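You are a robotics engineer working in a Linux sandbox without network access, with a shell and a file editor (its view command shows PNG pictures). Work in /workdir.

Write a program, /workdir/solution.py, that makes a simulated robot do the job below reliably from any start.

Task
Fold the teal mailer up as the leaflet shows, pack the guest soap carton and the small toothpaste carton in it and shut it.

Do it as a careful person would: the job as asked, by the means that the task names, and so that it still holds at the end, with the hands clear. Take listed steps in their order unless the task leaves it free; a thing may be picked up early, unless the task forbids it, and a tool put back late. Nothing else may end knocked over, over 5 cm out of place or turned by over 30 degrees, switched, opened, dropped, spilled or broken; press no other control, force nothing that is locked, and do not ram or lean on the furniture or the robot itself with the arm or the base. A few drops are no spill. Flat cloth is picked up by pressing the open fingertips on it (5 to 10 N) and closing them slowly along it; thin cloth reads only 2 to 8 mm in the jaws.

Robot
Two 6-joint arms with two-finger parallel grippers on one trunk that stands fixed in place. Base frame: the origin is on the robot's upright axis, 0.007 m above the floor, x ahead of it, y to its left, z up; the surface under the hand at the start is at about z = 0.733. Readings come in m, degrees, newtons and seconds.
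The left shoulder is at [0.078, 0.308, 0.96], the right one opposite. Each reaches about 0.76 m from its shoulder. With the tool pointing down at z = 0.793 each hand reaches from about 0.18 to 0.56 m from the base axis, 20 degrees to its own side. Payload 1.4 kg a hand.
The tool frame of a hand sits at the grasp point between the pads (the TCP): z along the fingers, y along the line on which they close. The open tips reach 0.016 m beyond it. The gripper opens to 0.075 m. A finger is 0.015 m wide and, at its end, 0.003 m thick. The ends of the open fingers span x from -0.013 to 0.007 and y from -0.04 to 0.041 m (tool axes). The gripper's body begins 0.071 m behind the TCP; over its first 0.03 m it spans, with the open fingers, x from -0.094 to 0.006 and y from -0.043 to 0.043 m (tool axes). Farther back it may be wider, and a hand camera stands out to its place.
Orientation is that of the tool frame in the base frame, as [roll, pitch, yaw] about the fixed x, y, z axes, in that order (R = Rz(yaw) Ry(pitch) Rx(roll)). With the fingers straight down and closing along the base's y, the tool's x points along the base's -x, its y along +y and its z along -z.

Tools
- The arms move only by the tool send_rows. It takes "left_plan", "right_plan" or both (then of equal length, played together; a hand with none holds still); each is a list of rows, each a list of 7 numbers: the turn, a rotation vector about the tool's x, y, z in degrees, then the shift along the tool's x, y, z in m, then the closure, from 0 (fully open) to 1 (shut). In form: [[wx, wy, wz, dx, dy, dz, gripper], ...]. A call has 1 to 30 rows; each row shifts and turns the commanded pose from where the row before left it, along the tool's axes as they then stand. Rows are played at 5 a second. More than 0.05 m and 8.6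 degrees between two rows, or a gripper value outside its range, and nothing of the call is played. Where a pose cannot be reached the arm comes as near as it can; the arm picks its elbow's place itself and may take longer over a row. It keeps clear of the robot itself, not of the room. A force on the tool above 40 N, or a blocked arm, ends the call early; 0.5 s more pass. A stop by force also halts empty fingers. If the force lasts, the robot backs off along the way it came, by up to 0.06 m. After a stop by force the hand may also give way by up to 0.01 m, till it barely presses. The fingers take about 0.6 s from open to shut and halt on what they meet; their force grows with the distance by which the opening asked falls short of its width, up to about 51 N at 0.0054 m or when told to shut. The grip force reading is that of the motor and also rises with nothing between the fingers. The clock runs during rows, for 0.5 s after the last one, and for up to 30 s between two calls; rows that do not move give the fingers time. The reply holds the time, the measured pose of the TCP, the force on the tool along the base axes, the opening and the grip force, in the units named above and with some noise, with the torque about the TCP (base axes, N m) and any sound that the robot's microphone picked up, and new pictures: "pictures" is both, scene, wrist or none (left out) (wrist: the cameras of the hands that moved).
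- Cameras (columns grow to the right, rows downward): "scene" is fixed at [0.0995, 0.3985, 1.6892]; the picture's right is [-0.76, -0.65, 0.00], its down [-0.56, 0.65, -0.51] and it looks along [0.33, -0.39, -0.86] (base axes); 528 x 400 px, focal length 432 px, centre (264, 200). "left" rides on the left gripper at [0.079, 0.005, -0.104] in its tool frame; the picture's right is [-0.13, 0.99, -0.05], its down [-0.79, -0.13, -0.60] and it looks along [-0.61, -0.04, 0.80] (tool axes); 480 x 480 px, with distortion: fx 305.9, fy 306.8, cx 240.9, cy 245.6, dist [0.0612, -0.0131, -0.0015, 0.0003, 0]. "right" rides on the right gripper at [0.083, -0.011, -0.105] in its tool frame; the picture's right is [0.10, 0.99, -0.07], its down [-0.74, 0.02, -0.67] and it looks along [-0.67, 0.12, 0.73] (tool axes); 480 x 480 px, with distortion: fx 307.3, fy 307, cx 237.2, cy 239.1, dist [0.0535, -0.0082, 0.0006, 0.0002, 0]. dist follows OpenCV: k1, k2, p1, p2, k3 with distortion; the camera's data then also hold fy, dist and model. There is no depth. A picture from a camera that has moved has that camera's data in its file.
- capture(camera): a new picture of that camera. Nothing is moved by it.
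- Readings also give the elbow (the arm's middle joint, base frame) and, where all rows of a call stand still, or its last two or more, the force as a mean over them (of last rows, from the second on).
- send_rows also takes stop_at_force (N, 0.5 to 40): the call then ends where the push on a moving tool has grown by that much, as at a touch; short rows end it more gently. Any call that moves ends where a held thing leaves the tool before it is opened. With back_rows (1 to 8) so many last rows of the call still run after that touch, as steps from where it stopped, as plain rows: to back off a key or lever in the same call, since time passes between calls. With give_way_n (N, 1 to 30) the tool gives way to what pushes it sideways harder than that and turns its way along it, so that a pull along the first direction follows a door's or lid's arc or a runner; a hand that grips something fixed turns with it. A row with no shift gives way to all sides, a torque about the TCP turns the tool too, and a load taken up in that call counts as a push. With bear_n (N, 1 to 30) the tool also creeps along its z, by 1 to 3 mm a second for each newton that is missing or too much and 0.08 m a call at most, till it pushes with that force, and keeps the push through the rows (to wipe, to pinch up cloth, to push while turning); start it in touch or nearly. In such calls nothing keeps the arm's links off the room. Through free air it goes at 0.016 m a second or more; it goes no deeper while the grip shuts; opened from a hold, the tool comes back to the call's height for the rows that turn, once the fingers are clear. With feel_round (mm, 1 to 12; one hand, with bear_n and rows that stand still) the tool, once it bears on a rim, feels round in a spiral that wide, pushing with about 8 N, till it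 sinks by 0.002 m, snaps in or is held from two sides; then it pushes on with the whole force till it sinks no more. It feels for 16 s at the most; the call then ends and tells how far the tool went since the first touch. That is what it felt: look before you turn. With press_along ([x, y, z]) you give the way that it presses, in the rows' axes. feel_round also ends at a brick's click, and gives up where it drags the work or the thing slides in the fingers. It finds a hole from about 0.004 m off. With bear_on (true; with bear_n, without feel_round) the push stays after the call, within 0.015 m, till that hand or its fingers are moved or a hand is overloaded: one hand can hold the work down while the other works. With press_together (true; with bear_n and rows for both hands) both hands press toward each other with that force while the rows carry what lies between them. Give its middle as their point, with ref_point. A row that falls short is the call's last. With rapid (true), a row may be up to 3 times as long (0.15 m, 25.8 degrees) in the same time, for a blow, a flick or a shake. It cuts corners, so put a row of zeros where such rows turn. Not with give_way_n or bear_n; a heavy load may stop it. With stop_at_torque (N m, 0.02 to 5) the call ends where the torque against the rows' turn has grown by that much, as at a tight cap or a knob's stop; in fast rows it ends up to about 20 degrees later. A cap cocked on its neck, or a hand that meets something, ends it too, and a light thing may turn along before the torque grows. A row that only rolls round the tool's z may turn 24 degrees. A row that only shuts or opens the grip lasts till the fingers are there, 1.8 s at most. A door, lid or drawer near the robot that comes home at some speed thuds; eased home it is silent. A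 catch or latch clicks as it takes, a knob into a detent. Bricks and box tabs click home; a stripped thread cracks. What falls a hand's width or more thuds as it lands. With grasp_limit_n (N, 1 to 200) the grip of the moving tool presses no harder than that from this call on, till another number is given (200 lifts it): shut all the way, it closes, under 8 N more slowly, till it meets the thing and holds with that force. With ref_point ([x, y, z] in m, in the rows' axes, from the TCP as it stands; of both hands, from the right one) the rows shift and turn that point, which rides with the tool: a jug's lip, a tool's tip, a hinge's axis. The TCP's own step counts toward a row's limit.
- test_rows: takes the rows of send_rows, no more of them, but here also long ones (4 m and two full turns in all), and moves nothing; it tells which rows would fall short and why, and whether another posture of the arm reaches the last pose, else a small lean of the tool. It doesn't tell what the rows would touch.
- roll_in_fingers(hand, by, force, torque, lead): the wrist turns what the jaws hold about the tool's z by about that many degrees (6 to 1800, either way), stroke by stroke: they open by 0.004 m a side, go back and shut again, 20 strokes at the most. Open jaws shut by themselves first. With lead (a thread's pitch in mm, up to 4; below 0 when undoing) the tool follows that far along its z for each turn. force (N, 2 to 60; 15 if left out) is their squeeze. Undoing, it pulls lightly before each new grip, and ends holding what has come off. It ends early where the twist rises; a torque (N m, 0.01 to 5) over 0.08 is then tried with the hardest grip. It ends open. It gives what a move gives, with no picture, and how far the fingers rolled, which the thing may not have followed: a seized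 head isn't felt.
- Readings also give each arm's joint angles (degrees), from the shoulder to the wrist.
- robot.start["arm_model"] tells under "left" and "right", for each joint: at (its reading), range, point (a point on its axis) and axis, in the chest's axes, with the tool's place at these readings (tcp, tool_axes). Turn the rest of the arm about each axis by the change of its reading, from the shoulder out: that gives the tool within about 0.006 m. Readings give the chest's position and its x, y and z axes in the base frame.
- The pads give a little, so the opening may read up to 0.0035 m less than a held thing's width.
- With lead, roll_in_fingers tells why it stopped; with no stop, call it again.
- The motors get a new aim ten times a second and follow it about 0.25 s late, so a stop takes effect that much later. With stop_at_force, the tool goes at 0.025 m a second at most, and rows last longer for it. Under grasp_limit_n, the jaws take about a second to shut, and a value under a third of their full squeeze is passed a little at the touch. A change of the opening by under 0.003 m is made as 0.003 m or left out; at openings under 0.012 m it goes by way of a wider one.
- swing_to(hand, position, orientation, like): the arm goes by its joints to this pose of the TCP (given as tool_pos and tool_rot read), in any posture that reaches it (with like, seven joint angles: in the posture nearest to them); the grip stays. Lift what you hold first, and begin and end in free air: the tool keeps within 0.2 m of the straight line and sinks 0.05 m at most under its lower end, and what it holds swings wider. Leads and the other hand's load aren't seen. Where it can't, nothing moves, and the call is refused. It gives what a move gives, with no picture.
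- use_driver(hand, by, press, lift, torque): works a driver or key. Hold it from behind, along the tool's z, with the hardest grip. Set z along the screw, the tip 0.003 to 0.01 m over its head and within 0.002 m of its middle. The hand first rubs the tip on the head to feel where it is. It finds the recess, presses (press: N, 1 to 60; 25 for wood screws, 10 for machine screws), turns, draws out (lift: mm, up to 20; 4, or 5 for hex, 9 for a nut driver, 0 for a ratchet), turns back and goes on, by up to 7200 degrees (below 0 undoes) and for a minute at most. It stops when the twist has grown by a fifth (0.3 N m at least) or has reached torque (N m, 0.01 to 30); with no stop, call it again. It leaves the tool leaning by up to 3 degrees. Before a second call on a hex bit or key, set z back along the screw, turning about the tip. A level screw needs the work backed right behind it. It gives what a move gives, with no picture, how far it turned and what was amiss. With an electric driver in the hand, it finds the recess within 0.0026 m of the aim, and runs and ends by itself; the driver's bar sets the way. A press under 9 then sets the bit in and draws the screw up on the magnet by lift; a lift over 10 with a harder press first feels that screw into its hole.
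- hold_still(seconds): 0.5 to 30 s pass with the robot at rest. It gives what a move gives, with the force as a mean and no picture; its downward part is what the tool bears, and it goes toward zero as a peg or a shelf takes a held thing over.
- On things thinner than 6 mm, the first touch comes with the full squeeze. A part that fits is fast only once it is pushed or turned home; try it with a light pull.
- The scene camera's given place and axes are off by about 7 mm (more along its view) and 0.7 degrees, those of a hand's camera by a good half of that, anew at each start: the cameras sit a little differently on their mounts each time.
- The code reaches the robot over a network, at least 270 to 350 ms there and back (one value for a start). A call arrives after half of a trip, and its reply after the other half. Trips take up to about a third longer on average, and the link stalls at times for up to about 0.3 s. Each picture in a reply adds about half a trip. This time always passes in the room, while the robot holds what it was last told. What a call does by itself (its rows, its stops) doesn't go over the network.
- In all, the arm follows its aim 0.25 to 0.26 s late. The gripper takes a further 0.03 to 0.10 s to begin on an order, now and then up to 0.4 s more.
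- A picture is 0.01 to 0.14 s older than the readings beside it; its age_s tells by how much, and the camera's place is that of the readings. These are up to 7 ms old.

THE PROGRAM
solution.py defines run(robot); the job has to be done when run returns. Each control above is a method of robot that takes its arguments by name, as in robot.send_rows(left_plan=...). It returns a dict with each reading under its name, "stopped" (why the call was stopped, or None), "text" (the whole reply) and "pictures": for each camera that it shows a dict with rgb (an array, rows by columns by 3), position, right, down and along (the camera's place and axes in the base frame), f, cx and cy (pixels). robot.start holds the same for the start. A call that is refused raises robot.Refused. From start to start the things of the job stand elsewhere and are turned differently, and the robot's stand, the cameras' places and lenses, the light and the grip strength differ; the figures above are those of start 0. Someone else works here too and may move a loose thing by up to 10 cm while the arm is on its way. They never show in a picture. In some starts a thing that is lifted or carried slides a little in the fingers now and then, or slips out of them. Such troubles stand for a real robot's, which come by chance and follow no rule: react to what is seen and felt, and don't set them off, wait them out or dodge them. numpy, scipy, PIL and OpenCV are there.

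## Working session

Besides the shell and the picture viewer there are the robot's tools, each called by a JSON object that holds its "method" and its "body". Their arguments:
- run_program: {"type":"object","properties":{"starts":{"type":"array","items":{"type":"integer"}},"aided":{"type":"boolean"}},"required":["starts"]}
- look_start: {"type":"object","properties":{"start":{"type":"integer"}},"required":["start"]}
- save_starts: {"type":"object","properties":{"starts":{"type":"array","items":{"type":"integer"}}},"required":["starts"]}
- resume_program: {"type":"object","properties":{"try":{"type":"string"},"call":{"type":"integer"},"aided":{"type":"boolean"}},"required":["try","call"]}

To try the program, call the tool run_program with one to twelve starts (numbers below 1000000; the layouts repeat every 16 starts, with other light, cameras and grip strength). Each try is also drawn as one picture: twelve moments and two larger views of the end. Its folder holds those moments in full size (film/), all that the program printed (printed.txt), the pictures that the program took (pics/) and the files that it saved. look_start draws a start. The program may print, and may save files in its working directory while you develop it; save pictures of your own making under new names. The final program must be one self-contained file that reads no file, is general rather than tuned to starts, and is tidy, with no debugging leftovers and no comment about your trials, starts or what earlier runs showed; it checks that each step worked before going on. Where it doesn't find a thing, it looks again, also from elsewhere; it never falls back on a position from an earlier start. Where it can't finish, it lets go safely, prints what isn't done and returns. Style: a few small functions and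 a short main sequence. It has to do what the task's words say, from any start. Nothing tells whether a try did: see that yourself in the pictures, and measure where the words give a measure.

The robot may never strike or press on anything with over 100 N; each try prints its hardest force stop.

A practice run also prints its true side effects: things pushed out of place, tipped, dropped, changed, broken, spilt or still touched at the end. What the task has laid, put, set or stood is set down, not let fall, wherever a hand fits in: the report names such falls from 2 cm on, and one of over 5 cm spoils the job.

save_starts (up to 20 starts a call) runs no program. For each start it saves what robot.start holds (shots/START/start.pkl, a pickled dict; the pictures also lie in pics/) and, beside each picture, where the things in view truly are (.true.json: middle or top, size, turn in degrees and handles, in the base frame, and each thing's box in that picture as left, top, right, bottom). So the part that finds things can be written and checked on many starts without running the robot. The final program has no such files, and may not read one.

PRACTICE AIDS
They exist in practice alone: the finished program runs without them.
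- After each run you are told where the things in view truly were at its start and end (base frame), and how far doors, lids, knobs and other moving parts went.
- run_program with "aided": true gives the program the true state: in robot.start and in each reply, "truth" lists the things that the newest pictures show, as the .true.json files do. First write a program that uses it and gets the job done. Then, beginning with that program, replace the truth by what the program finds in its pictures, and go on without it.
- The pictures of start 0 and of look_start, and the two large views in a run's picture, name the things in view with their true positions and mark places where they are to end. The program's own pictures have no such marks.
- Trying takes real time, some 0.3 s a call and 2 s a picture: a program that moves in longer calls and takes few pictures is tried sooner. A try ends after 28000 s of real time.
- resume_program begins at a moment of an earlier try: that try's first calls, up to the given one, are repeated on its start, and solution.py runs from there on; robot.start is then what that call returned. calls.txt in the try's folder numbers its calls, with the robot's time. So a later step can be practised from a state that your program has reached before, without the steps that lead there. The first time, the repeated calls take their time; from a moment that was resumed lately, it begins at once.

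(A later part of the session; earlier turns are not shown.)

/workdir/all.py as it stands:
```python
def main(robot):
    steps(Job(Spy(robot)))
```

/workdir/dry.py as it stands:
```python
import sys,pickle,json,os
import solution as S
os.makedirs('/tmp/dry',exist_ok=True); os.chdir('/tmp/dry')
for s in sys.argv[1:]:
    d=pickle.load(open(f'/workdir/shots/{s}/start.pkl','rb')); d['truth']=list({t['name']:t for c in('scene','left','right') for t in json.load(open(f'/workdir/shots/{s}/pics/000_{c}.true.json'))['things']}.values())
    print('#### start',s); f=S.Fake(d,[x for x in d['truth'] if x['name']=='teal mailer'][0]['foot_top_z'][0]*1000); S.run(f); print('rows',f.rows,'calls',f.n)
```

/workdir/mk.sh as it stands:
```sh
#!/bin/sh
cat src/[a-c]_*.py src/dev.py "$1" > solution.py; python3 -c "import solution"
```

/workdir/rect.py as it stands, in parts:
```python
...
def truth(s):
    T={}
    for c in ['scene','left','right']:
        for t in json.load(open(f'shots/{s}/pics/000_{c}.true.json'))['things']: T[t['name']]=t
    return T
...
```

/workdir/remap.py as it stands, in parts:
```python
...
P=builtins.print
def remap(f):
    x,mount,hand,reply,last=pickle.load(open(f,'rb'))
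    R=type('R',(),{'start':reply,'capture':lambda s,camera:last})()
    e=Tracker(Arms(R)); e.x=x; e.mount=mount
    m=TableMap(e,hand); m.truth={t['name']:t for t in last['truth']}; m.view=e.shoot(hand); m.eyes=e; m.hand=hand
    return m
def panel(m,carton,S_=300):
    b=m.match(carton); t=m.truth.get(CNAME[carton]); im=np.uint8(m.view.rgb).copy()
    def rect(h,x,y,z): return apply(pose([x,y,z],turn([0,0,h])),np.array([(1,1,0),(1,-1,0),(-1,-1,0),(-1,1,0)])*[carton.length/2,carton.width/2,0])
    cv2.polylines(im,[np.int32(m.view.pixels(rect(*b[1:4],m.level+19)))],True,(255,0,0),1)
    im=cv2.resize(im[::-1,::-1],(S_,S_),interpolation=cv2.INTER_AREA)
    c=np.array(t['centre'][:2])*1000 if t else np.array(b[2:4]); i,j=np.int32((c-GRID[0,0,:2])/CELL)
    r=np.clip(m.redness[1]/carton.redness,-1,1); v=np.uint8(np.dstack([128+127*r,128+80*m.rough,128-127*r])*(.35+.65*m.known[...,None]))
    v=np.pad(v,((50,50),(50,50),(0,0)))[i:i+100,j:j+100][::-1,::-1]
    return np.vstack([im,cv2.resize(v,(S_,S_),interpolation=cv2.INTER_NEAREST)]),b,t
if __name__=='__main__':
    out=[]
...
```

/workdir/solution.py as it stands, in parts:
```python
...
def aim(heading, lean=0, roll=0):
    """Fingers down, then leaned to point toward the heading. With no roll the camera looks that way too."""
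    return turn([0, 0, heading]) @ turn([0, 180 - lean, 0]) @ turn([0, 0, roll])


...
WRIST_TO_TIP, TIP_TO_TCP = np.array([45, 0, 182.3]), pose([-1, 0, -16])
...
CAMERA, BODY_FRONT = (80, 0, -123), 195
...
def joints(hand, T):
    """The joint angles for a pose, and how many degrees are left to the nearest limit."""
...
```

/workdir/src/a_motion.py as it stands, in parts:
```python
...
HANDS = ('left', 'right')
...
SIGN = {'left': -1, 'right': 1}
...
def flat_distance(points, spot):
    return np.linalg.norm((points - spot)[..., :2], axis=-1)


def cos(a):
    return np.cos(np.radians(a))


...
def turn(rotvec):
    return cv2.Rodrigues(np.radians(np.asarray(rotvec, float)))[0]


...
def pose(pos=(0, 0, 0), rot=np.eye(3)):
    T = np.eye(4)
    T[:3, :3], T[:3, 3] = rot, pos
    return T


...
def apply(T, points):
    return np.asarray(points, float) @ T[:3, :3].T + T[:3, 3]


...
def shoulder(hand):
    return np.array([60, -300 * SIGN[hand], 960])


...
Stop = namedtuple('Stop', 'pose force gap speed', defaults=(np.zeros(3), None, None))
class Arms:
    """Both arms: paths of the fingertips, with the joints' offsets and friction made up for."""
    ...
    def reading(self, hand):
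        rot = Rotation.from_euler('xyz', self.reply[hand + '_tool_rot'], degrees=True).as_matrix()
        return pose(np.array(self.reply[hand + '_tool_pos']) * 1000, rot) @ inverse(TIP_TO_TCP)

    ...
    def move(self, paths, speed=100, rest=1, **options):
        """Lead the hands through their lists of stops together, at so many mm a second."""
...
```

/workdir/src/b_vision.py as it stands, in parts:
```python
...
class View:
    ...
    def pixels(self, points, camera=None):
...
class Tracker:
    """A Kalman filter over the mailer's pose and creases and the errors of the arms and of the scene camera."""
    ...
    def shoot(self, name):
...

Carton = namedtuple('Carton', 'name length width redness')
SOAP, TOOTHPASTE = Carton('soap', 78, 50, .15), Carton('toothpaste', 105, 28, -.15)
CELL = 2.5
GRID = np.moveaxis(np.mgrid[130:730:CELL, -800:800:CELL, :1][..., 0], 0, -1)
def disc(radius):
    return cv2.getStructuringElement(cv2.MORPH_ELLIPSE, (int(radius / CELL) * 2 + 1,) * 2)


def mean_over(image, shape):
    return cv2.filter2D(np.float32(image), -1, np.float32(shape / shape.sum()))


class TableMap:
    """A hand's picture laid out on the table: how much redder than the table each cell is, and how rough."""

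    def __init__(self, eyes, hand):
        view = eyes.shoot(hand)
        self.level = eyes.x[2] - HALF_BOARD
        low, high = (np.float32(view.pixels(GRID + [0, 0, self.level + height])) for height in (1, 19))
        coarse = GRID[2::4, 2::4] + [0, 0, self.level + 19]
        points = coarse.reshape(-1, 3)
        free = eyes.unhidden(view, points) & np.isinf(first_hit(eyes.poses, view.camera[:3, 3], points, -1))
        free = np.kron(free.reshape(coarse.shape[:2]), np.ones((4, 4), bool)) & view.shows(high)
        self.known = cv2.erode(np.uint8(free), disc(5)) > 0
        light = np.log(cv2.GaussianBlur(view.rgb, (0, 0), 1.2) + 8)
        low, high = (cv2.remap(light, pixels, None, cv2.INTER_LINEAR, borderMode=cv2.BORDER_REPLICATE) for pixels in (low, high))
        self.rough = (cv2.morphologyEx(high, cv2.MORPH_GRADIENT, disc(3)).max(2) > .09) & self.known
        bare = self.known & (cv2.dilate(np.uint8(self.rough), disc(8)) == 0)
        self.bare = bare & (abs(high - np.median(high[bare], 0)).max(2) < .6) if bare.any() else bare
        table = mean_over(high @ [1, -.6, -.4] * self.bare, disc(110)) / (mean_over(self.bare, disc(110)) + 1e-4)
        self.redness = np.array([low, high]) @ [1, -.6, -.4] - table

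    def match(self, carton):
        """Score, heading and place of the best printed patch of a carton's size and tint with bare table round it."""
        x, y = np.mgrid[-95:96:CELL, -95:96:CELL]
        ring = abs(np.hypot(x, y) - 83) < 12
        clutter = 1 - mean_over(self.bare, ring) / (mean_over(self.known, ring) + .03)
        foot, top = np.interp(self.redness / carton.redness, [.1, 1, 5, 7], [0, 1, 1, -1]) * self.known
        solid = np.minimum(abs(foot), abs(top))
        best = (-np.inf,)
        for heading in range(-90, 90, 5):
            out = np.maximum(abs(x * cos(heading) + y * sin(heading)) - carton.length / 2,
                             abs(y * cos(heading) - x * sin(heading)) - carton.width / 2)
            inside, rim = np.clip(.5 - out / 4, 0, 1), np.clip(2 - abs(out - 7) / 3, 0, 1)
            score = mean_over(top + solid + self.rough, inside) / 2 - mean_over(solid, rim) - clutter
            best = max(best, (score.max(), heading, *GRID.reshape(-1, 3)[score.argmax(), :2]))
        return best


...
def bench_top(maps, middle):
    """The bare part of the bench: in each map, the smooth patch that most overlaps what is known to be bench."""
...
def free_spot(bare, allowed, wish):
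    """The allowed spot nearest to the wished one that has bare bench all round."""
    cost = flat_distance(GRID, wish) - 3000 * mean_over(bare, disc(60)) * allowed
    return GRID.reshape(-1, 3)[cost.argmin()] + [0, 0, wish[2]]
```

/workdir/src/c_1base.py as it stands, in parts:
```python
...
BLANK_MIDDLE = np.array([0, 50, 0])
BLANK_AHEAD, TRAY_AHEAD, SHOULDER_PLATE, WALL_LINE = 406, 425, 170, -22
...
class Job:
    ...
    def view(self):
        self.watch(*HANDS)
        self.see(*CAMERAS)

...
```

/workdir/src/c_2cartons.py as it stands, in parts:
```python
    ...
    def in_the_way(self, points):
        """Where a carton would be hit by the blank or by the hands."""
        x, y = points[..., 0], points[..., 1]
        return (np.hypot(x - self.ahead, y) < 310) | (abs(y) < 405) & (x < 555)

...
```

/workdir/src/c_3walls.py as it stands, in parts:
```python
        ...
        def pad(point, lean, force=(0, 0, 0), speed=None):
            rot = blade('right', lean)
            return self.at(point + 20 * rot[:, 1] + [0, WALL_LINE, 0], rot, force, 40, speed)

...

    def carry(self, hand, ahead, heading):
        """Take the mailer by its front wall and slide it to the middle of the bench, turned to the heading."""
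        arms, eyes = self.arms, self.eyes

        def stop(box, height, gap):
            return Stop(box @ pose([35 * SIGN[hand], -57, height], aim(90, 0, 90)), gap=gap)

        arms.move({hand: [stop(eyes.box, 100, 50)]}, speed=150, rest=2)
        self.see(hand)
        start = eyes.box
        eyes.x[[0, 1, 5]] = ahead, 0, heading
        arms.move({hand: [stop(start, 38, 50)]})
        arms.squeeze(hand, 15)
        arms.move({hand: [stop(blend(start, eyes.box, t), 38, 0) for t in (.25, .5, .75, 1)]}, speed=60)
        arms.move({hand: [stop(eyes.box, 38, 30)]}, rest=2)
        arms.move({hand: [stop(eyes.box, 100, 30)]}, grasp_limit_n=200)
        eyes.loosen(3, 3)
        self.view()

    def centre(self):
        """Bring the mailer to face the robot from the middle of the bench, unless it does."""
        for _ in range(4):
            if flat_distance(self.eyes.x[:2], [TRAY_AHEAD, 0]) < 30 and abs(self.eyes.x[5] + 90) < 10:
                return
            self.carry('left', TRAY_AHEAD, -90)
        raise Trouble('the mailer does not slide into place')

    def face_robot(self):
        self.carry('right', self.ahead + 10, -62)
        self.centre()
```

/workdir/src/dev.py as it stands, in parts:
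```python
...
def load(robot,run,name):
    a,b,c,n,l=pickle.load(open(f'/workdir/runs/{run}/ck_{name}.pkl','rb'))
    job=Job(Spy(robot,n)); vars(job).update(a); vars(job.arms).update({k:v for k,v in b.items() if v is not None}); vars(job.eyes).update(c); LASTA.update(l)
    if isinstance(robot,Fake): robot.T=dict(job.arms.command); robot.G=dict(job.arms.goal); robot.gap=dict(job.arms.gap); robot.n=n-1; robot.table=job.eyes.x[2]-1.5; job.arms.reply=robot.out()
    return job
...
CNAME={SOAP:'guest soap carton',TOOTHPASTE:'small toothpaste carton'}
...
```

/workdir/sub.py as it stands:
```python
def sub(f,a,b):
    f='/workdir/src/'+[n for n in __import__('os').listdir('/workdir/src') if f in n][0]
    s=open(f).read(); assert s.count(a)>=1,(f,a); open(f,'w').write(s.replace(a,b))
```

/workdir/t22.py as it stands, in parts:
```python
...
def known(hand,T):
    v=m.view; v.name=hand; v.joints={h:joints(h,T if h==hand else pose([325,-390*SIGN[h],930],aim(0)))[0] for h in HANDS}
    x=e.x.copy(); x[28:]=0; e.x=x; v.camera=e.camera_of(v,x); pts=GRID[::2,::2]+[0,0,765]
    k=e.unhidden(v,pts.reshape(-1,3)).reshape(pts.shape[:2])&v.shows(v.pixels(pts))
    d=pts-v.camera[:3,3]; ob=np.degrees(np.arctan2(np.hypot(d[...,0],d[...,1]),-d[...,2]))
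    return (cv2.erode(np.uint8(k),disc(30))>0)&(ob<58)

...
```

```bash
cd /workdir && python3 - <<'EOF'
from sub import sub
sub('vision',"""Carton = namedtuple('Carton', 'name length width redness')
SOAP, TOOTHPASTE = Carton('soap', 78, 50, .15), Carton('toothpaste', 105, 28, -.15)""",
"""Carton = namedtuple('Carton', 'name length width tint')
SOAP, TOOTHPASTE = Carton('soap', 78, 50, (5.8, -7.8, 2)), Carton('toothpaste', 105, 28, (-7, 5, 2.2))""")
sub('vision',"how much redder than the table each cell is, and how rough","how each cell's colour differs from the table's, and its edges")
sub('vision',"""        table = mean_over(high @ [1, -.6, -.4] * self.bare, disc(110)) / (mean_over(self.bare, disc(110)) + 1e-4)
        self.redness = np.array([low, high]) @ [1, -.6, -.4] - table
""","""        table = mean_over(high * self.bare[..., None], disc(110)) / (mean_over(self.bare, disc(110))[..., None] + 1e-4)
        self.colour = np.array([low, high]) - table
        self.grain = np.degrees(np.arctan2(*np.gradient(high.sum(2))[::-1]))
""")
sub('vision',"np.interp(self.redness / carton.redness,","np.interp(self.colour @ carton.tint,")
sub('vision',"""            score = mean_over(top + solid + self.rough, inside) / 2""","""            square = self.rough * (GA + GB * cos(4 * (self.grain - heading)))
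            score = mean_over(top + solid + square, inside) / 2""")
s=open('remap.py').read().replace("m.redness[1]/carton.redness","m.colour[1]@carton.tint"); open('remap.py','w').write(s)
EOF
sed -i 's/^CELL = 2.5/CELL = 2.5\nGA, GB = 1, 0/' src/b_vision.py; ./mk.sh all.py
cat > t41.py <<'EOF'
from remap import *
D=[d for d in pickle.load(open('maps.pkl','rb')) if d[2]]
G0=S.GRID; C=[]
for f,st,near in D:
    m=remap(f); tip=m.eyes.arms.reading(m.hand)[:3,3]
    for c in SOAP,TOOTHPASTE:
        t=m.truth.get(CNAME[c])
        if t and flat_distance(tip,np.array(t['centre'])*1000)<90 and t['tilt']<5:
            i,j=np.int32((np.array(t['centre'][:2])*1000-G0[0,0,:2])/CELL); w=np.s_[max(i-60,0):i+60,max(j-60,0):j+60]
            C.append((f,c.name,t,w,dict(known=m.known[w],rough=m.rough[w],bare=m.bare[w],grain=m.grain[w],colour=m.colour[:,w[0],w[1]])))
pickle.dump(C,open('near.pkl','wb')); P(len(C))
EOF
cat > t42.py <<'EOF'
from remap import *
C=pickle.load(open('near.pkl','rb')); G0=S.GRID
def ev(c,ga,gb):
    S.GA,S.GB=ga,gb; E=[];F=[]
    for f,n,t,w,d in C:
        if n!=c.name: continue
        m=TableMap.__new__(TableMap); vars(m).update(d); S.GRID=G0[w]; b=m.match(c)
        e=(np.array([*b[2:],0])-np.array(t['centre'])*1000)@turn([0,0,t['yaw']]); E.append((b[0],abs(e[0]),abs(e[1]),abs((b[1]-t['yaw']+90)%180-90))); F.append(f[5:-4].replace('/map0',':'))
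    E=np.array(E); P(c.name[:4],c.tint,ga,gb,len(E),'score min %.2f med %.2f'%(E[:,0].min(),np.median(E[:,0])),'mean',E[:,1:].mean(0),'max',E[:,1:].max(0),F[E[:,0].argmin()],F[E[:,2].argmax()],F[E[:,3].argmax()])
if __name__=='__main__':
  for c,T in (SOAP,[(6.7,-4,-2.7),(5.8,-7.8,2)]),(TOOTHPASTE,[(-6.7,4,2.7),(-7,5,2.2),(-8,7,1.5)]):
    for t in T:
        for g in (1,0),(.5,.7): ev(c._replace(tint=t),*g)
EOF
time python3 t41.py; time python3 t42.py
```

```text
113
soap (6.7, -4, -2.7) 1 0 69 score min 0.43 med 0.88 mean [ 7.8  6.7 10. ] max [32.5 27.8 80. ] 073_start5:029 077_start15:326 073_start1:030
soap (6.7, -4, -2.7) 0.5 0.7 69 score min 0.37 med 0.78 mean [7.7 6.5 4.7] max [35.  27.8 85. ] 073_start5:029 077_start15:326 073_start1:030
soap (5.8, -7.8, 2) 1 0 69 score min 0.44 med 0.98 mean [6.6 5.7 5.2] max [22.8 18.3 85. ] 073_start5:029 074_start12:339 073_start1:032
soap (5.8, -7.8, 2) 0.5 0.7 69 score min 0.33 med 0.89 mean [6.5 5.7 4.2] max [22.9 18.3 86. ] 073_start5:029 074_start12:339 062_start12:036
toot (-6.7, 4, 2.7) 1 0 44 score min 0.38 med 0.66 mean [12.9  5.4  2.6] max [39.9 20.9 50. ] 074_start1:050 073_start0:315 074_start1:050
toot (-6.7, 4, 2.7) 0.5 0.7 44 score min 0.26 med 0.57 mean [12.8  4.8  1.5] max [53.8 22.  10. ] 074_start1:050 073_start0:315 074_start1:050
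toot (-7, 5, 2.2) 1 0 44 score min 0.39 med 0.68 mean [13.   5.4  2.6] max [39.9 20.9 50. ] 074_start1:050 073_start0:315 074_start1:050
toot (-7, 5, 2.2) 0.5 0.7 44 score min 0.27 med 0.59 mean [12.4  4.9  1.6] max [53.8 22.  10. ] 074_start1:050 073_start0:315 074_start1:050
toot (-8, 7, 1.5) 1 0 44 score min 0.40 med 0.74 mean [12.1  5.4  2.4] max [39.9 22.  50. ] 074_start1:050 073_start0:315 074_start1:050
toot (-8, 7, 1.5) 0.5 0.7 44 score min 0.31 med 0.65 mean [12.   5.1  1.5] max [55.5 22.   6. ] 074_start1:050 073_start0:315 075_start1:062
real	0m12.650s
user	0m22.421s
sys	0m1.183s

real	0m57.324s
user	0m56.366s
sys	0m0.076s
```

```bash
cd /workdir && python3 - <<'EOF'
from sub import sub
sub('vision',"(-7, 5, 2.2)","(-8, 6.5, 1.5)")
sub('vision',"GA, GB = 1, 0\n","")
sub('vision',"self.rough * (GA + GB * cos(4 * (self.grain - heading)))",".7 * self.rough * (1 + cos(4 * (self.grain - heading)))")
EOF
./mk.sh all.py
cat > t43.py <<'EOF'
from remap import *
C=pickle.load(open('near.pkl','rb')); G0=S.GRID; tiles=[]
for f,n,t,w,d in C:
    c=SOAP if n=='soap' else TOOTHPASTE
    m=TableMap.__new__(TableMap); vars(m).update(d); S.GRID=G0[w]; b=m.match(c); S.GRID=G0
    x,mount,hand,reply,last=pickle.load(open(f,'rb')); R=type('R',(),{'start':reply,'capture':lambda s,camera:last})()
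    e=Tracker(Arms(R)); e.x=x; e.mount=mount; v=e.shoot(hand); im=np.uint8(v.rgb).copy()
    px=v.pixels(apply(pose([*b[2:],x[2]+17.5],turn([0,0,b[1]])),np.array([(1,1,0),(1,-1,0),(-1,-1,0),(-1,1,0)])*[c.length/2,c.width/2,0]))
    cv2.polylines(im,[np.int32(px)],True,(255,0,0),2); cx,cy=np.int32(px.mean(0).clip(0,479))
    im=cv2.resize(np.pad(im,((130,130),(130,130),(0,0)))[cy:cy+260,cx:cx+260][::-1,::-1],(100,100),interpolation=cv2.INTER_AREA)
    cv2.putText(im,'%s/%s %.2f'%(f[6:8],f.split('start')[1].split('/')[0],b[0]),(1,96),0,.4,(0,0,255),1); tiles.append(im)
tiles+=[tiles[0]*0]*(-len(tiles)%13)
cv2.imwrite('v/a.png',np.vstack([np.hstack(tiles[i:i+13]) for i in range(0,len(tiles),13)])[...,::-1])
EOF
python3 t43.py
```

```text
(no output)
```

View /workdir/v/a.png

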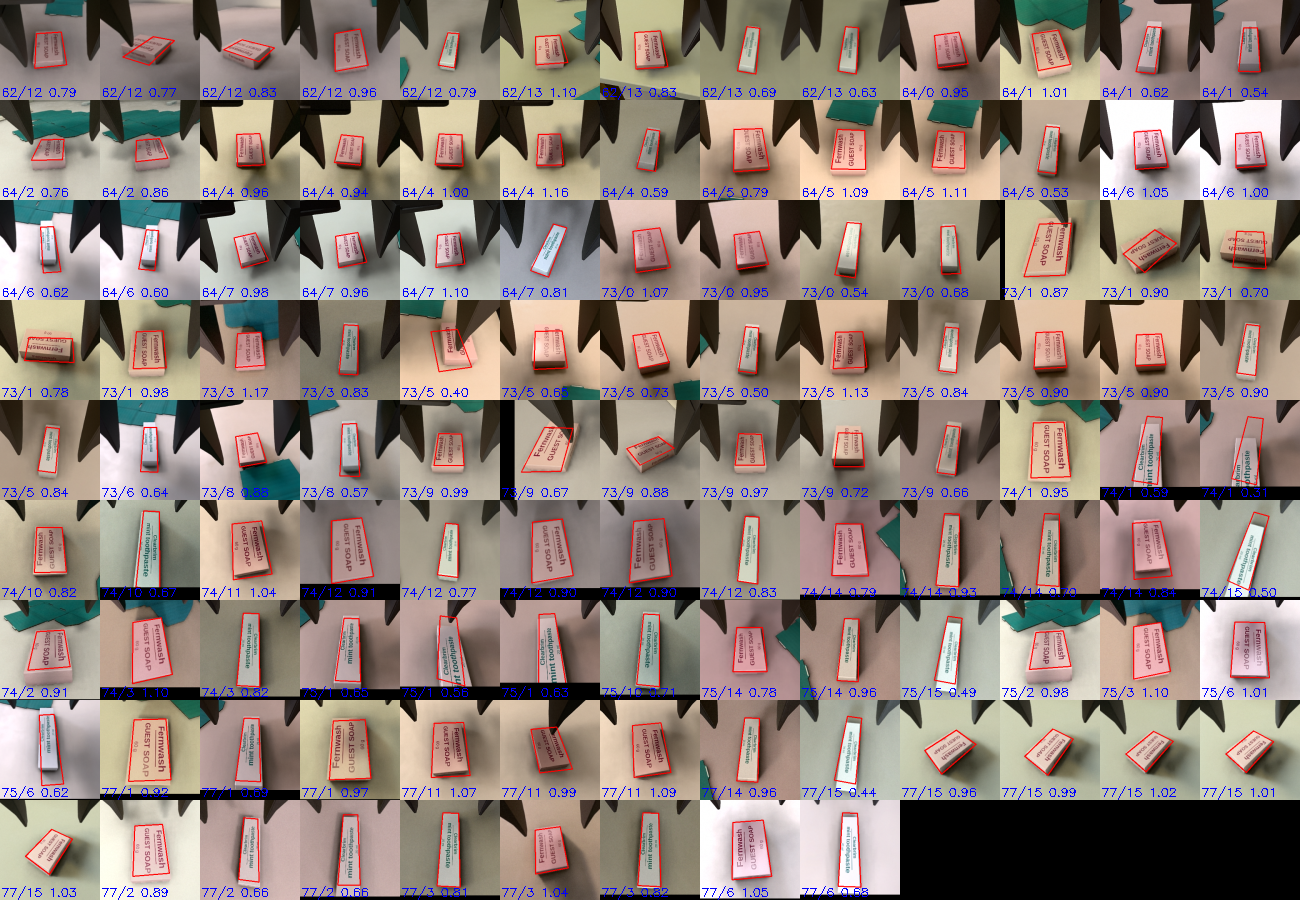

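```bash
cd /workdir && cat > t44.py <<'EOF'
from remap import *
from multiprocessing import Pool
cv2.setNumThreads(1)
def one(d):
    f,st,near=d; m=remap(f); o=[]
    for c in SOAP,TOOTHPASTE:
        b=m.match(c); t=m.truth.get(CNAME[c]); o.append((c.name,f[5:-4].replace('/map0',':'),near,b,t is not None and np.hypot(*(np.array(b[2:])-np.array(t['centre'][:2])*1000))<60))
    return o
if __name__=='__main__':
    D=[d for d in pickle.load(open('maps.pkl','rb')) if d[0][5:8]>='073']
    R=sum(Pool(2).map(one,D),[]); pickle.dump(R,open('scores.pkl','wb'))
    for n in 'soap','toothpaste':
        F=sorted([(round(float(r[3][0]),2),r[1]) for r in R if r[0]==n and not r[4]])[::-1]; P(n,'false',F[:8])
        best={}
        for r in R:
            if r[0]==n and r[4] and not r[2]: k=int(r[1].split('start')[1].split(':')[0]); best[k]=max(best.get(k,0),round(float(r[3][0]),2))
        P(' best true in scans',sorted(best.items()))
EOF
time OMP_NUM_THREADS=1 OPENBLAS_NUM_THREADS=1 python3 t44.py
cat > t45.py <<'EOF'
from remap import *
out=[]
for run in sys.argv[1:]:
    fs=sorted(glob.glob(f'runs/{run}/map*.pkl'))[:12]; maps=[remap(f) for f in fs]; x=maps[0].eyes.x
    bare=bench_top(maps,x[:3]); acc=[]
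    for m in maps:
        im=cv2.remap(m.view.rgb,np.float32(m.view.pixels(GRID+[0,0,m.level])),None,cv2.INTER_LINEAR); im[~m.known]=np.nan; acc.append(im)
    im=np.uint8(np.nan_to_num(np.nanmean(acc,0))); im[cv2.morphologyEx(np.uint8(bare),cv2.MORPH_GRADIENT,disc(3))>0]=(255,0,0)
    j=Job.__new__(Job); j.ahead=np.clip(apply(maps[0].eyes.box,BLANK_MIDDLE)[0]-20,345,410)
    for h in HANDS:
        s=free_spot(bare,~j.in_the_way(GRID)&(flat_distance(GRID,shoulder(h))<520),[j.ahead+60,-400*SIGN[h],0]); i,k=np.int32((s-GRID[0,0])[:2]/CELL); cv2.circle(im,(k,i),5,(0,0,255),-1); P(run,h,s[:2])
    for y in range(-700,800,100): im[:6,int((y+800)/CELL)]=(255,255,0)
    out.append(im[::-1,::-1])
cv2.imwrite('v/a.png',np.vstack([np.hstack(out[i:i+2]) for i in range(0,len(out),2)])[...,::-1])
EOF
python3 -W ignore t45.py 077_start1 077_start2 077_start3 077_start6 077_start10 077_start11 077_start14 077_start15
```

```text
soap false [(0.62, '074_start1:066'), (0.62, '074_start1:030'), (0.61, '074_start2:020'), (0.59, '074_start1:060'), (0.59, '074_start1:024'), (0.58, '074_start15:029'), (0.57, '075_start1:032'), (0.5, '074_start1:057')]
 best true in scans [(0, 1.01), (1, 1.05), (2, 1.12), (3, 1.2), (5, 1.16), (6, 1.15), (8, 1.07), (9, 0.98), (10, 1.05), (11, 1.11), (12, 0.97), (14, 0.99), (15, 0.87)]
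toothpaste false [(0.69, '074_start10:035'), (0.55, '074_start1:053'), (0.54, '074_start1:017'), (0.48, '073_start1:017'), (0.47, '074_start3:026'), (0.46, '075_start2:044'), (0.45, '074_start1:066'), (0.45, '074_start1:060')]
 best true in scans [(0, 0.77), (1, 0.82), (2, 0.61), (3, 0.91), (5, 0.9), (6, 0.76), (8, 0.82), (9, 0.71), (10, 0.74), (11, 0.71), (12, 0.87), (14, 1.06), (15, 0.59)]
077_start1 left [465. 455.]
077_start1 right [ 495. -525.]
077_start2 left [557.5 280. ]
077_start2 right [ 405.  -447.5]
077_start3 left [412.5 422.5]
077_start3 right [ 405. -405.]
077_start6 left [492.5 407.5]
077_start6 right [ 470. -405.]
077_start10 left [470. 405.]
077_start10 right [ 475.  -407.5]
077_start11 left [405. 405.]
077_start11 right [ 405. -405.]
077_start14 left [412.5 405. ]
077_start14 right [ 412.5 -405. ]
077_start15 left [470. 405.]
077_start15 right [ 520.  -427.5]
real	2m22.466s
user	4m35.728s
sys	0m2.380s
```

View /workdir/v/a.png

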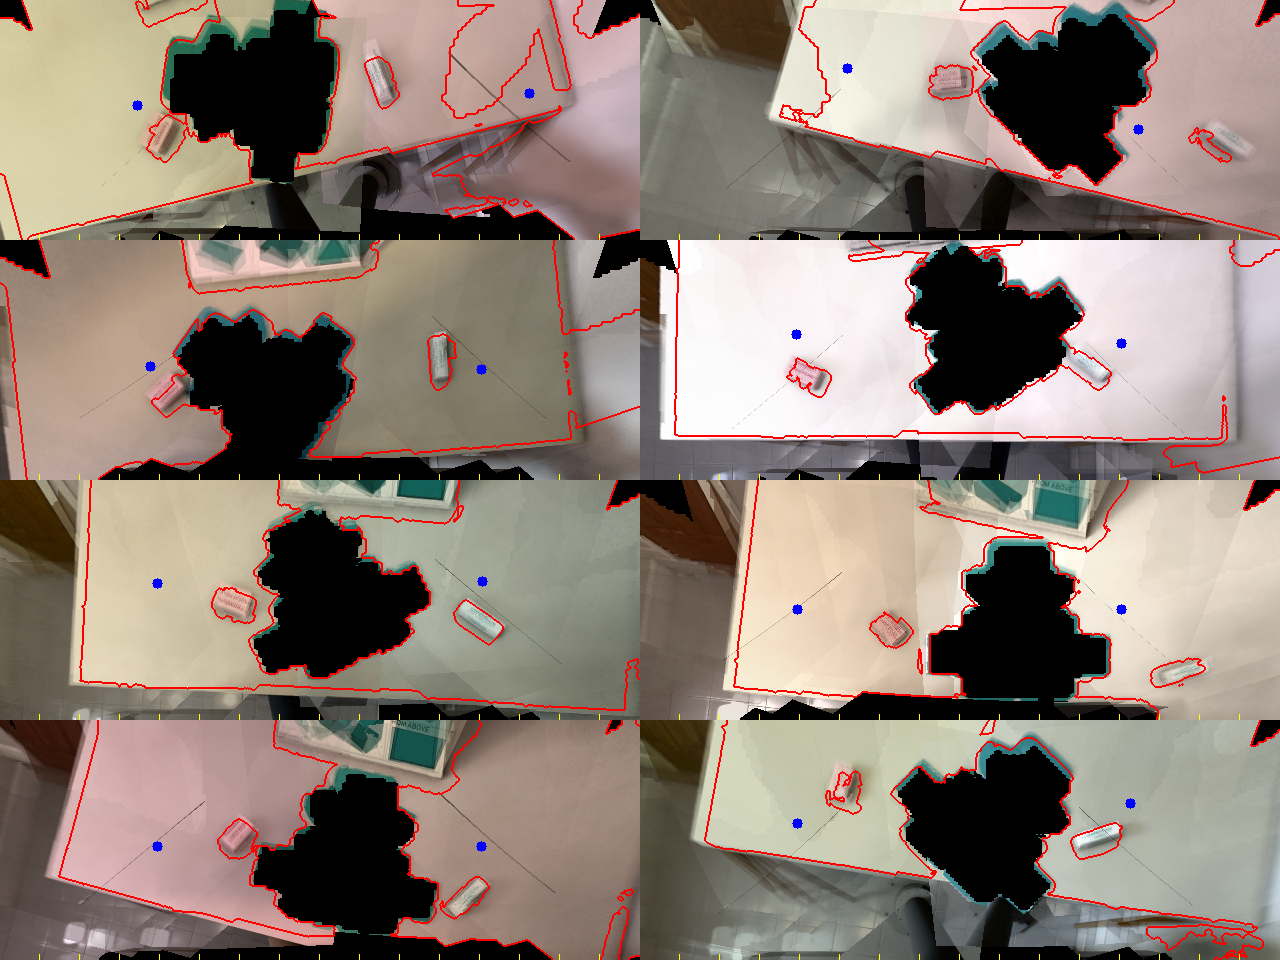

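```bash
cd /workdir && python3 remap.py t 074_start10:35 074_start1:53 074_start1:17 074_start3:26 075_start2:44 && cp v/a.png v/b.png && python3 remap.py s 074_start1:66 074_start2:20 074_start1:60 074_start15:29 074_start1:57 && python3 -c "
import cv2,numpy as np
cv2.imwrite('v/a.png',np.vstack([cv2.imread('v/b.png')[:260],cv2.imread('v/a.png')[:260]]))"
```

```text
074_start10:35 [  0.7  70.  322.5 607.5] ([0.383, -0.399, 0.741], -125.0)
074_start1:53 [  0.6  15.  215.  117.5] ([0.527, -0.141, 0.751], 20.0)
074_start1:17 [  0.5  15.  212.5 117.5] ([0.527, -0.141, 0.751], 20.0)
074_start3:26 [  0.5   0.  727.5 285. ] ([0.429, -0.298, 0.749], -176.0)
075_start2:44 [   0.5  -60.   487.5 -372.5] ([0.374, -0.641, 0.759], -125.0)
074_start1:66 [   0.6  -55.   395.  -512.5] ([0.474, 0.456, 0.75], 88.0)
074_start2:20 [  0.6  60.  365.  315. ] ([0.525, 0.029, 0.758], 96.0)
074_start1:60 [   0.6  -55.   385.  -477.5] ([0.474, 0.456, 0.75], 88.0)
074_start15:29 [  0.6  55.  360.  500. ] ([0.571, 0.289, 0.753], 164.0)
074_start1:57 [   0.5  -70.   385.  -400. ] ([0.474, 0.456, 0.75], 88.0)
```

View /workdir/v/a.png

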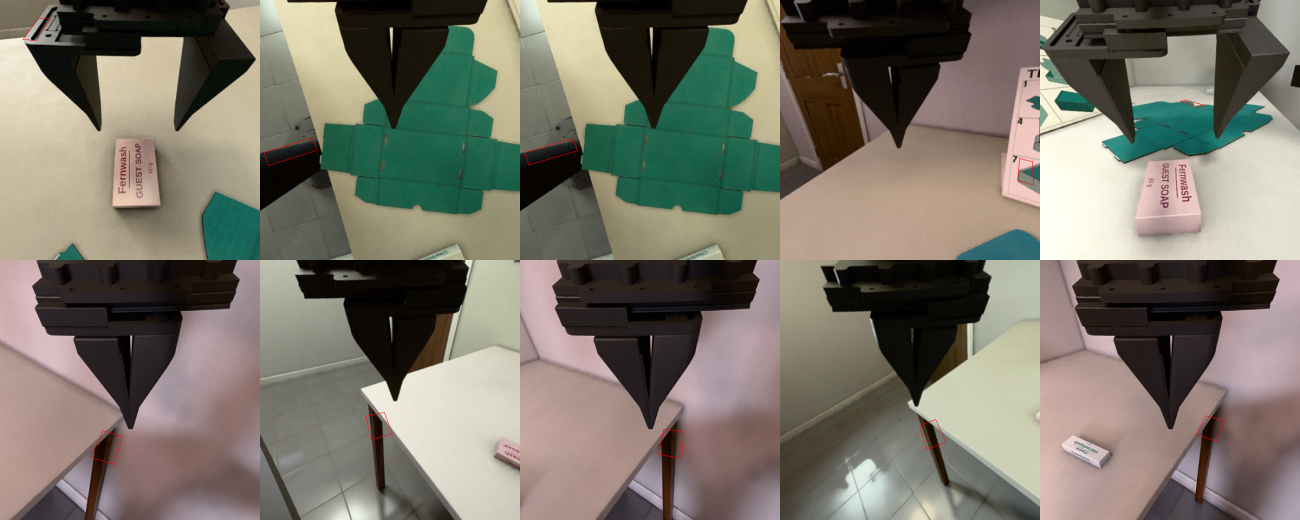

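```bash
cd /workdir && python3 - <<'EOF'
from sub import sub
sub('vision',"""        self.bare = bare & (abs(high - np.median(high[bare], 0)).max(2) < .6) if bare.any() else bare
        table = mean_over(high * self.bare[..., None], disc(110)) / (mean_over(self.bare, disc(110))[..., None] + 1e-4)
        self.colour = np.array([low, high]) - table
""","""        self.colour = np.array([low, high]) - (np.median(high[bare], 0) if bare.any() else 0)
        self.bare = bare & (abs(self.colour[1]).max(2) < .6)
        weight = self.bare[..., None].repeat(3, 2)
        self.colour -= mean_over(self.colour[1] * weight, disc(110)) / (mean_over(weight, disc(110)) + 1e-3)
""")
sub('vision',"""        foot, top = np.interp(self.colour @ carton.tint, [.1, 1, 5, 7], [0, 1, 1, -1]) * self.known
""","""        bright = np.interp(self.colour.max(-1), [-.8, -.4], [0, 1]) * self.known
        foot, top = np.interp(self.colour @ carton.tint, [.1, .8, 5, 7], [0, 1, 1, -1]) * bright
""")
sub('2cartons',"allowed = ~self.in_the_way(GRID) & (flat_distance(GRID, shoulder(hand)) < 520)\n",
"allowed = ~self.in_the_way(GRID) & (flat_distance(GRID, shoulder(hand)) < 520) & (abs(GRID[..., 1]) < 425)\n            self.bare |= flat_distance(GRID, grip[:3, 3]) < 55\n")
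EOF
./mk.sh all.py;  OMP_NUM_THREADS=1 OPENBLAS_NUM_THREADS=1 python3 t44.py; python3 t41.py; python3 t43.py
```

```text
soap false [(0.49, '074_start3:033'), (0.49, '073_start3:023'), (0.48, '074_start3:024'), (0.48, '073_start3:026'), (0.48, '073_start3:020'), (0.45, '073_start9:026'), (0.45, '073_start5:041'), (0.45, '073_start5:026')]
 best true in scans [(0, 0.98), (1, 1.13), (2, 1.17), (3, 1.2), (5, 1.24), (6, 1.17), (8, 1.13), (9, 1.1), (10, 1.11), (11, 1.11), (12, 1.1), (14, 1.09), (15, 0.87)]
toothpaste false [(0.6, '074_start10:035'), (0.57, '074_start1:066'), (0.57, '074_start1:030'), (0.55, '074_start1:060'), (0.55, '074_start1:024'), (0.53, '075_start1:032'), (0.48, '075_start2:044'), (0.48, '074_start14:075')]
 best true in scans [(0, 0.87), (1, 0.91), (2, 0.7), (3, 1.02), (5, 1.01), (6, 0.85), (8, 0.93), (9, 0.8), (10, 0.84), (11, 0.78), (12, 0.98), (14, 1.15), (15, 0.63)]
113
```

View /workdir/v/a.png

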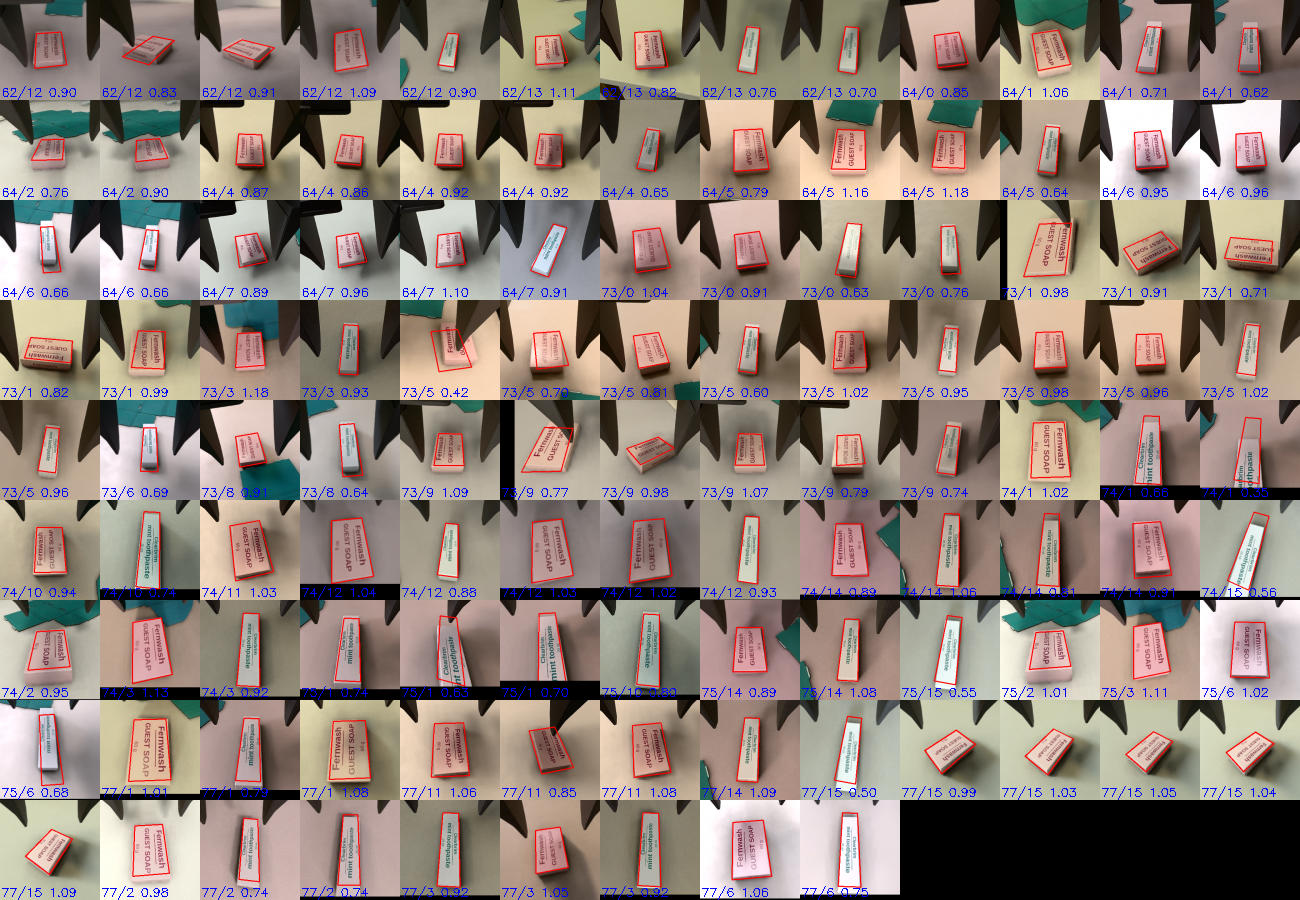

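```bash
cd /workdir && python3 remap.py t 074_start1:66 074_start1:60 075_start1:32 074_start14:75 077_start15:43
```

```text
074_start1:66 [   0.6   55.   197.5 -572.5] ([0.527, -0.141, 0.751], 20.0)
074_start1:60 [   0.6  -85.   207.5 -505. ] ([0.527, -0.141, 0.751], 20.0)
075_start1:32 [   0.5  -85.   210.  -507.5] ([0.527, -0.141, 0.751], 20.0)
074_start14:75 [  0.5  80.  277.5 525. ] ([0.238, -0.341, 0.754], 136.0)
077_start15:43 [   0.5  -75.   432.5 -350. ] ([0.435, -0.338, 0.754], 107.0)
```

View /workdir/v/a.png

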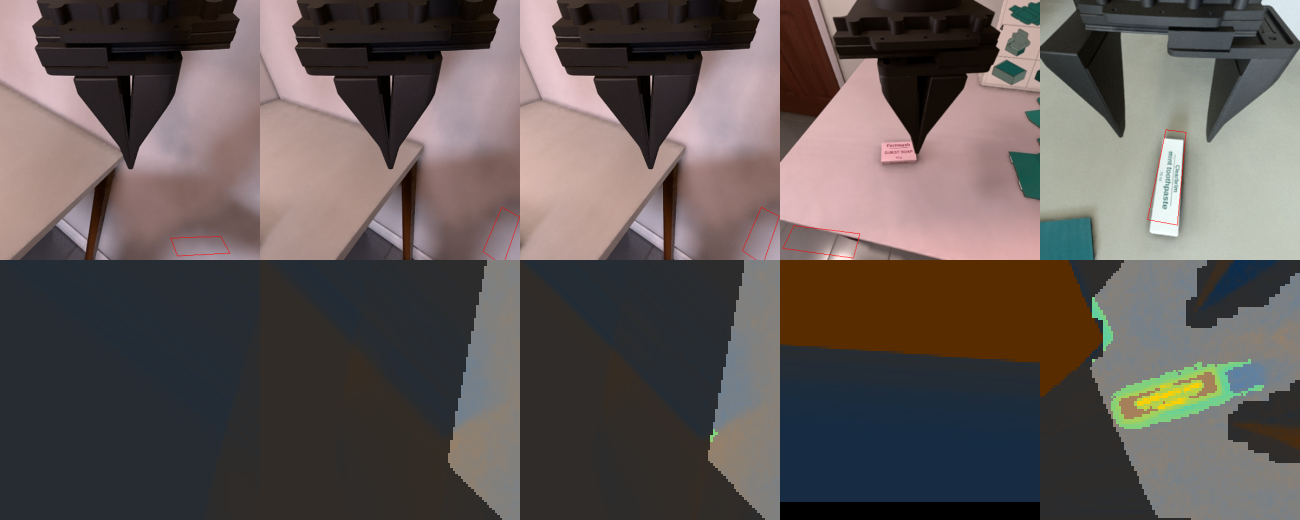

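```bash
cd /workdir && python3 - <<'EOF'
from sub import sub
sub('vision',"""        bright = np.interp(""","""        blank = np.interp(mean_over(self.rough, disc(22)), [0, .2], [.5, 0])
        bright = np.interp(""")
sub('vision',"mean_over(solid, rim) - clutter","mean_over(solid, rim) - clutter - blank")
EOF
./mk.sh all.py; cat > t46.py <<'EOF'
from solution import *
P=builtins.print
for h in HANDS:
  for roll in 90,-90:
    for gx in -35,0,35:
      o=[]
      for x,y,yaw in (406,-35,5),(395,-20,-45),(400,-10,-70),(425,0,-90):
        T=pose([x,y,740],turn([0,0,yaw]))@pose([gx,-57,38],aim(90,0,roll)); q,r=joints(h,T)
        o.append('q6 %4.0f room %3.0f cam %3.0f wr %3.0f'%(q[5],r,apply(T,CAMERA)[0],apply(T,-WRIST_TO_TIP)[0]))
      P(h[0],roll,gx,' | '.join(o))
EOF
python3 t46.py
```

```text
l 90 -35 q6  -52 room -10 cam 296 wr 421 | q6   -6 room  28 cam 273 wr 362 | q6   21 room  34 cam 307 wr 350 | q6   45 room  35 cam 368 wr 368
l 90 0 q6  -49 room -10 cam 331 wr 456 | q6   -5 room  18 cam 298 wr 387 | q6   19 room  27 cam 319 wr 362 | q6   42 room  31 cam 368 wr 368
l 90 35 q6  -47 room -10 cam 366 wr 491 | q6   -5 room -10 cam 323 wr 411 | q6   18 room  17 cam 331 wr 374 | q6   39 room  24 cam 368 wr 368
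l -90 -35 q6  119 room  -3 cam 456 wr 331 | q6  173 room -57 cam 387 wr 298 | q6 -154 room -38 cam 362 wr 319 | q6 -126 room -10 cam 368 wr 368
l -90 0 q6  123 room  -7 cam 491 wr 366 | q6  174 room -58 cam 411 wr 323 | q6 -157 room -41 cam 374 wr 331 | q6 -130 room -14 cam 368 wr 368
l -90 35 q6  126 room -10 cam 526 wr 401 | q6  174 room -58 cam 436 wr 348 | q6 -159 room -43 cam 386 wr 343 | q6 -133 room -17 cam 368 wr 368
r 90 -35 q6   25 room  39 cam 296 wr 421 | q6   83 room  33 cam 273 wr 362 | q6  112 room   4 cam 307 wr 350 | q6  133 room -17 cam 368 wr 368
r 90 0 q6   23 room  33 cam 331 wr 456 | q6   77 room  39 cam 298 wr 387 | q6  107 room   9 cam 319 wr 362 | q6  130 room -14 cam 368 wr 368
r 90 35 q6   22 room  26 cam 366 wr 491 | q6   73 room  42 cam 323 wr 411 | q6  102 room  14 cam 331 wr 374 | q6  126 room -10 cam 368 wr 368
r -90 -35 q6 -148 room -32 cam 456 wr 331 | q6  -84 room  32 cam 387 wr 298 | q6  -57 room  36 cam 362 wr 319 | q6  -39 room  24 cam 368 wr 368
r -90 0 q6 -151 room -35 cam 491 wr 366 | q6  -89 room  27 cam 411 wr 323 | q6  -61 room  39 cam 374 wr 331 | q6  -42 room  31 cam 368 wr 368
r -90 35 q6 -154 room -38 cam 526 wr 401 | q6  -94 room  22 cam 436 wr 348 | q6  -65 room  42 cam 386 wr 343 | q6  -45 room  35 cam 368 wr 368
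```

```bash
cd /workdir && python3 - <<'EOF'
from sub import sub
s=open('src/c_3walls.py').read()
if 'def carry(self, hand, ahead, heading)' in s:
    sub('3walls',"""    def carry(self, hand, ahead, heading):""","""    def carry(self, ahead, heading):""")
    sub('3walls',"""        arms, eyes = self.arms, self.eyes

        def stop(box, height, gap):
            return Stop(box @ pose([35 * SIGN[hand], -57, height], aim(90, 0, 90)), gap=gap)
""","""        arms, eyes = self.arms, self.eyes
        hand, roll = HANDS[int(eyes.x[5] > -90)], -90 if -90 < eyes.x[5] < -45 else 90

        def stop(box, height, gap):
            return Stop(box @ pose([35 * SIGN[hand], -57, height], aim(90, 0, roll)), gap=gap)
""")
    sub('3walls',"arms.move({hand: [stop(start, 38, 50)]})","arms.move({hand: [stop(start, 90, 50), stop(start, 38, 50)]})")
    sub('3walls',"self.carry('left', TRAY_AHEAD, -90)","self.carry(TRAY_AHEAD, -90)")
    sub('3walls',"self.carry('right', self.ahead + 10, -62)","self.carry(385, -62)")
EOF
grep -c "clutter - blank" src/b_vision.py; ./mk.sh all.py && python3 dry.py 11 2>&1 | grep -E "carry|EXC|ck 4|watch" | cut -c1-250
```

```text
1
  !! call 61 carry r fing/wing+  -11 @4; r body/wing+  -13 @4
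== ck 4 call 74
```

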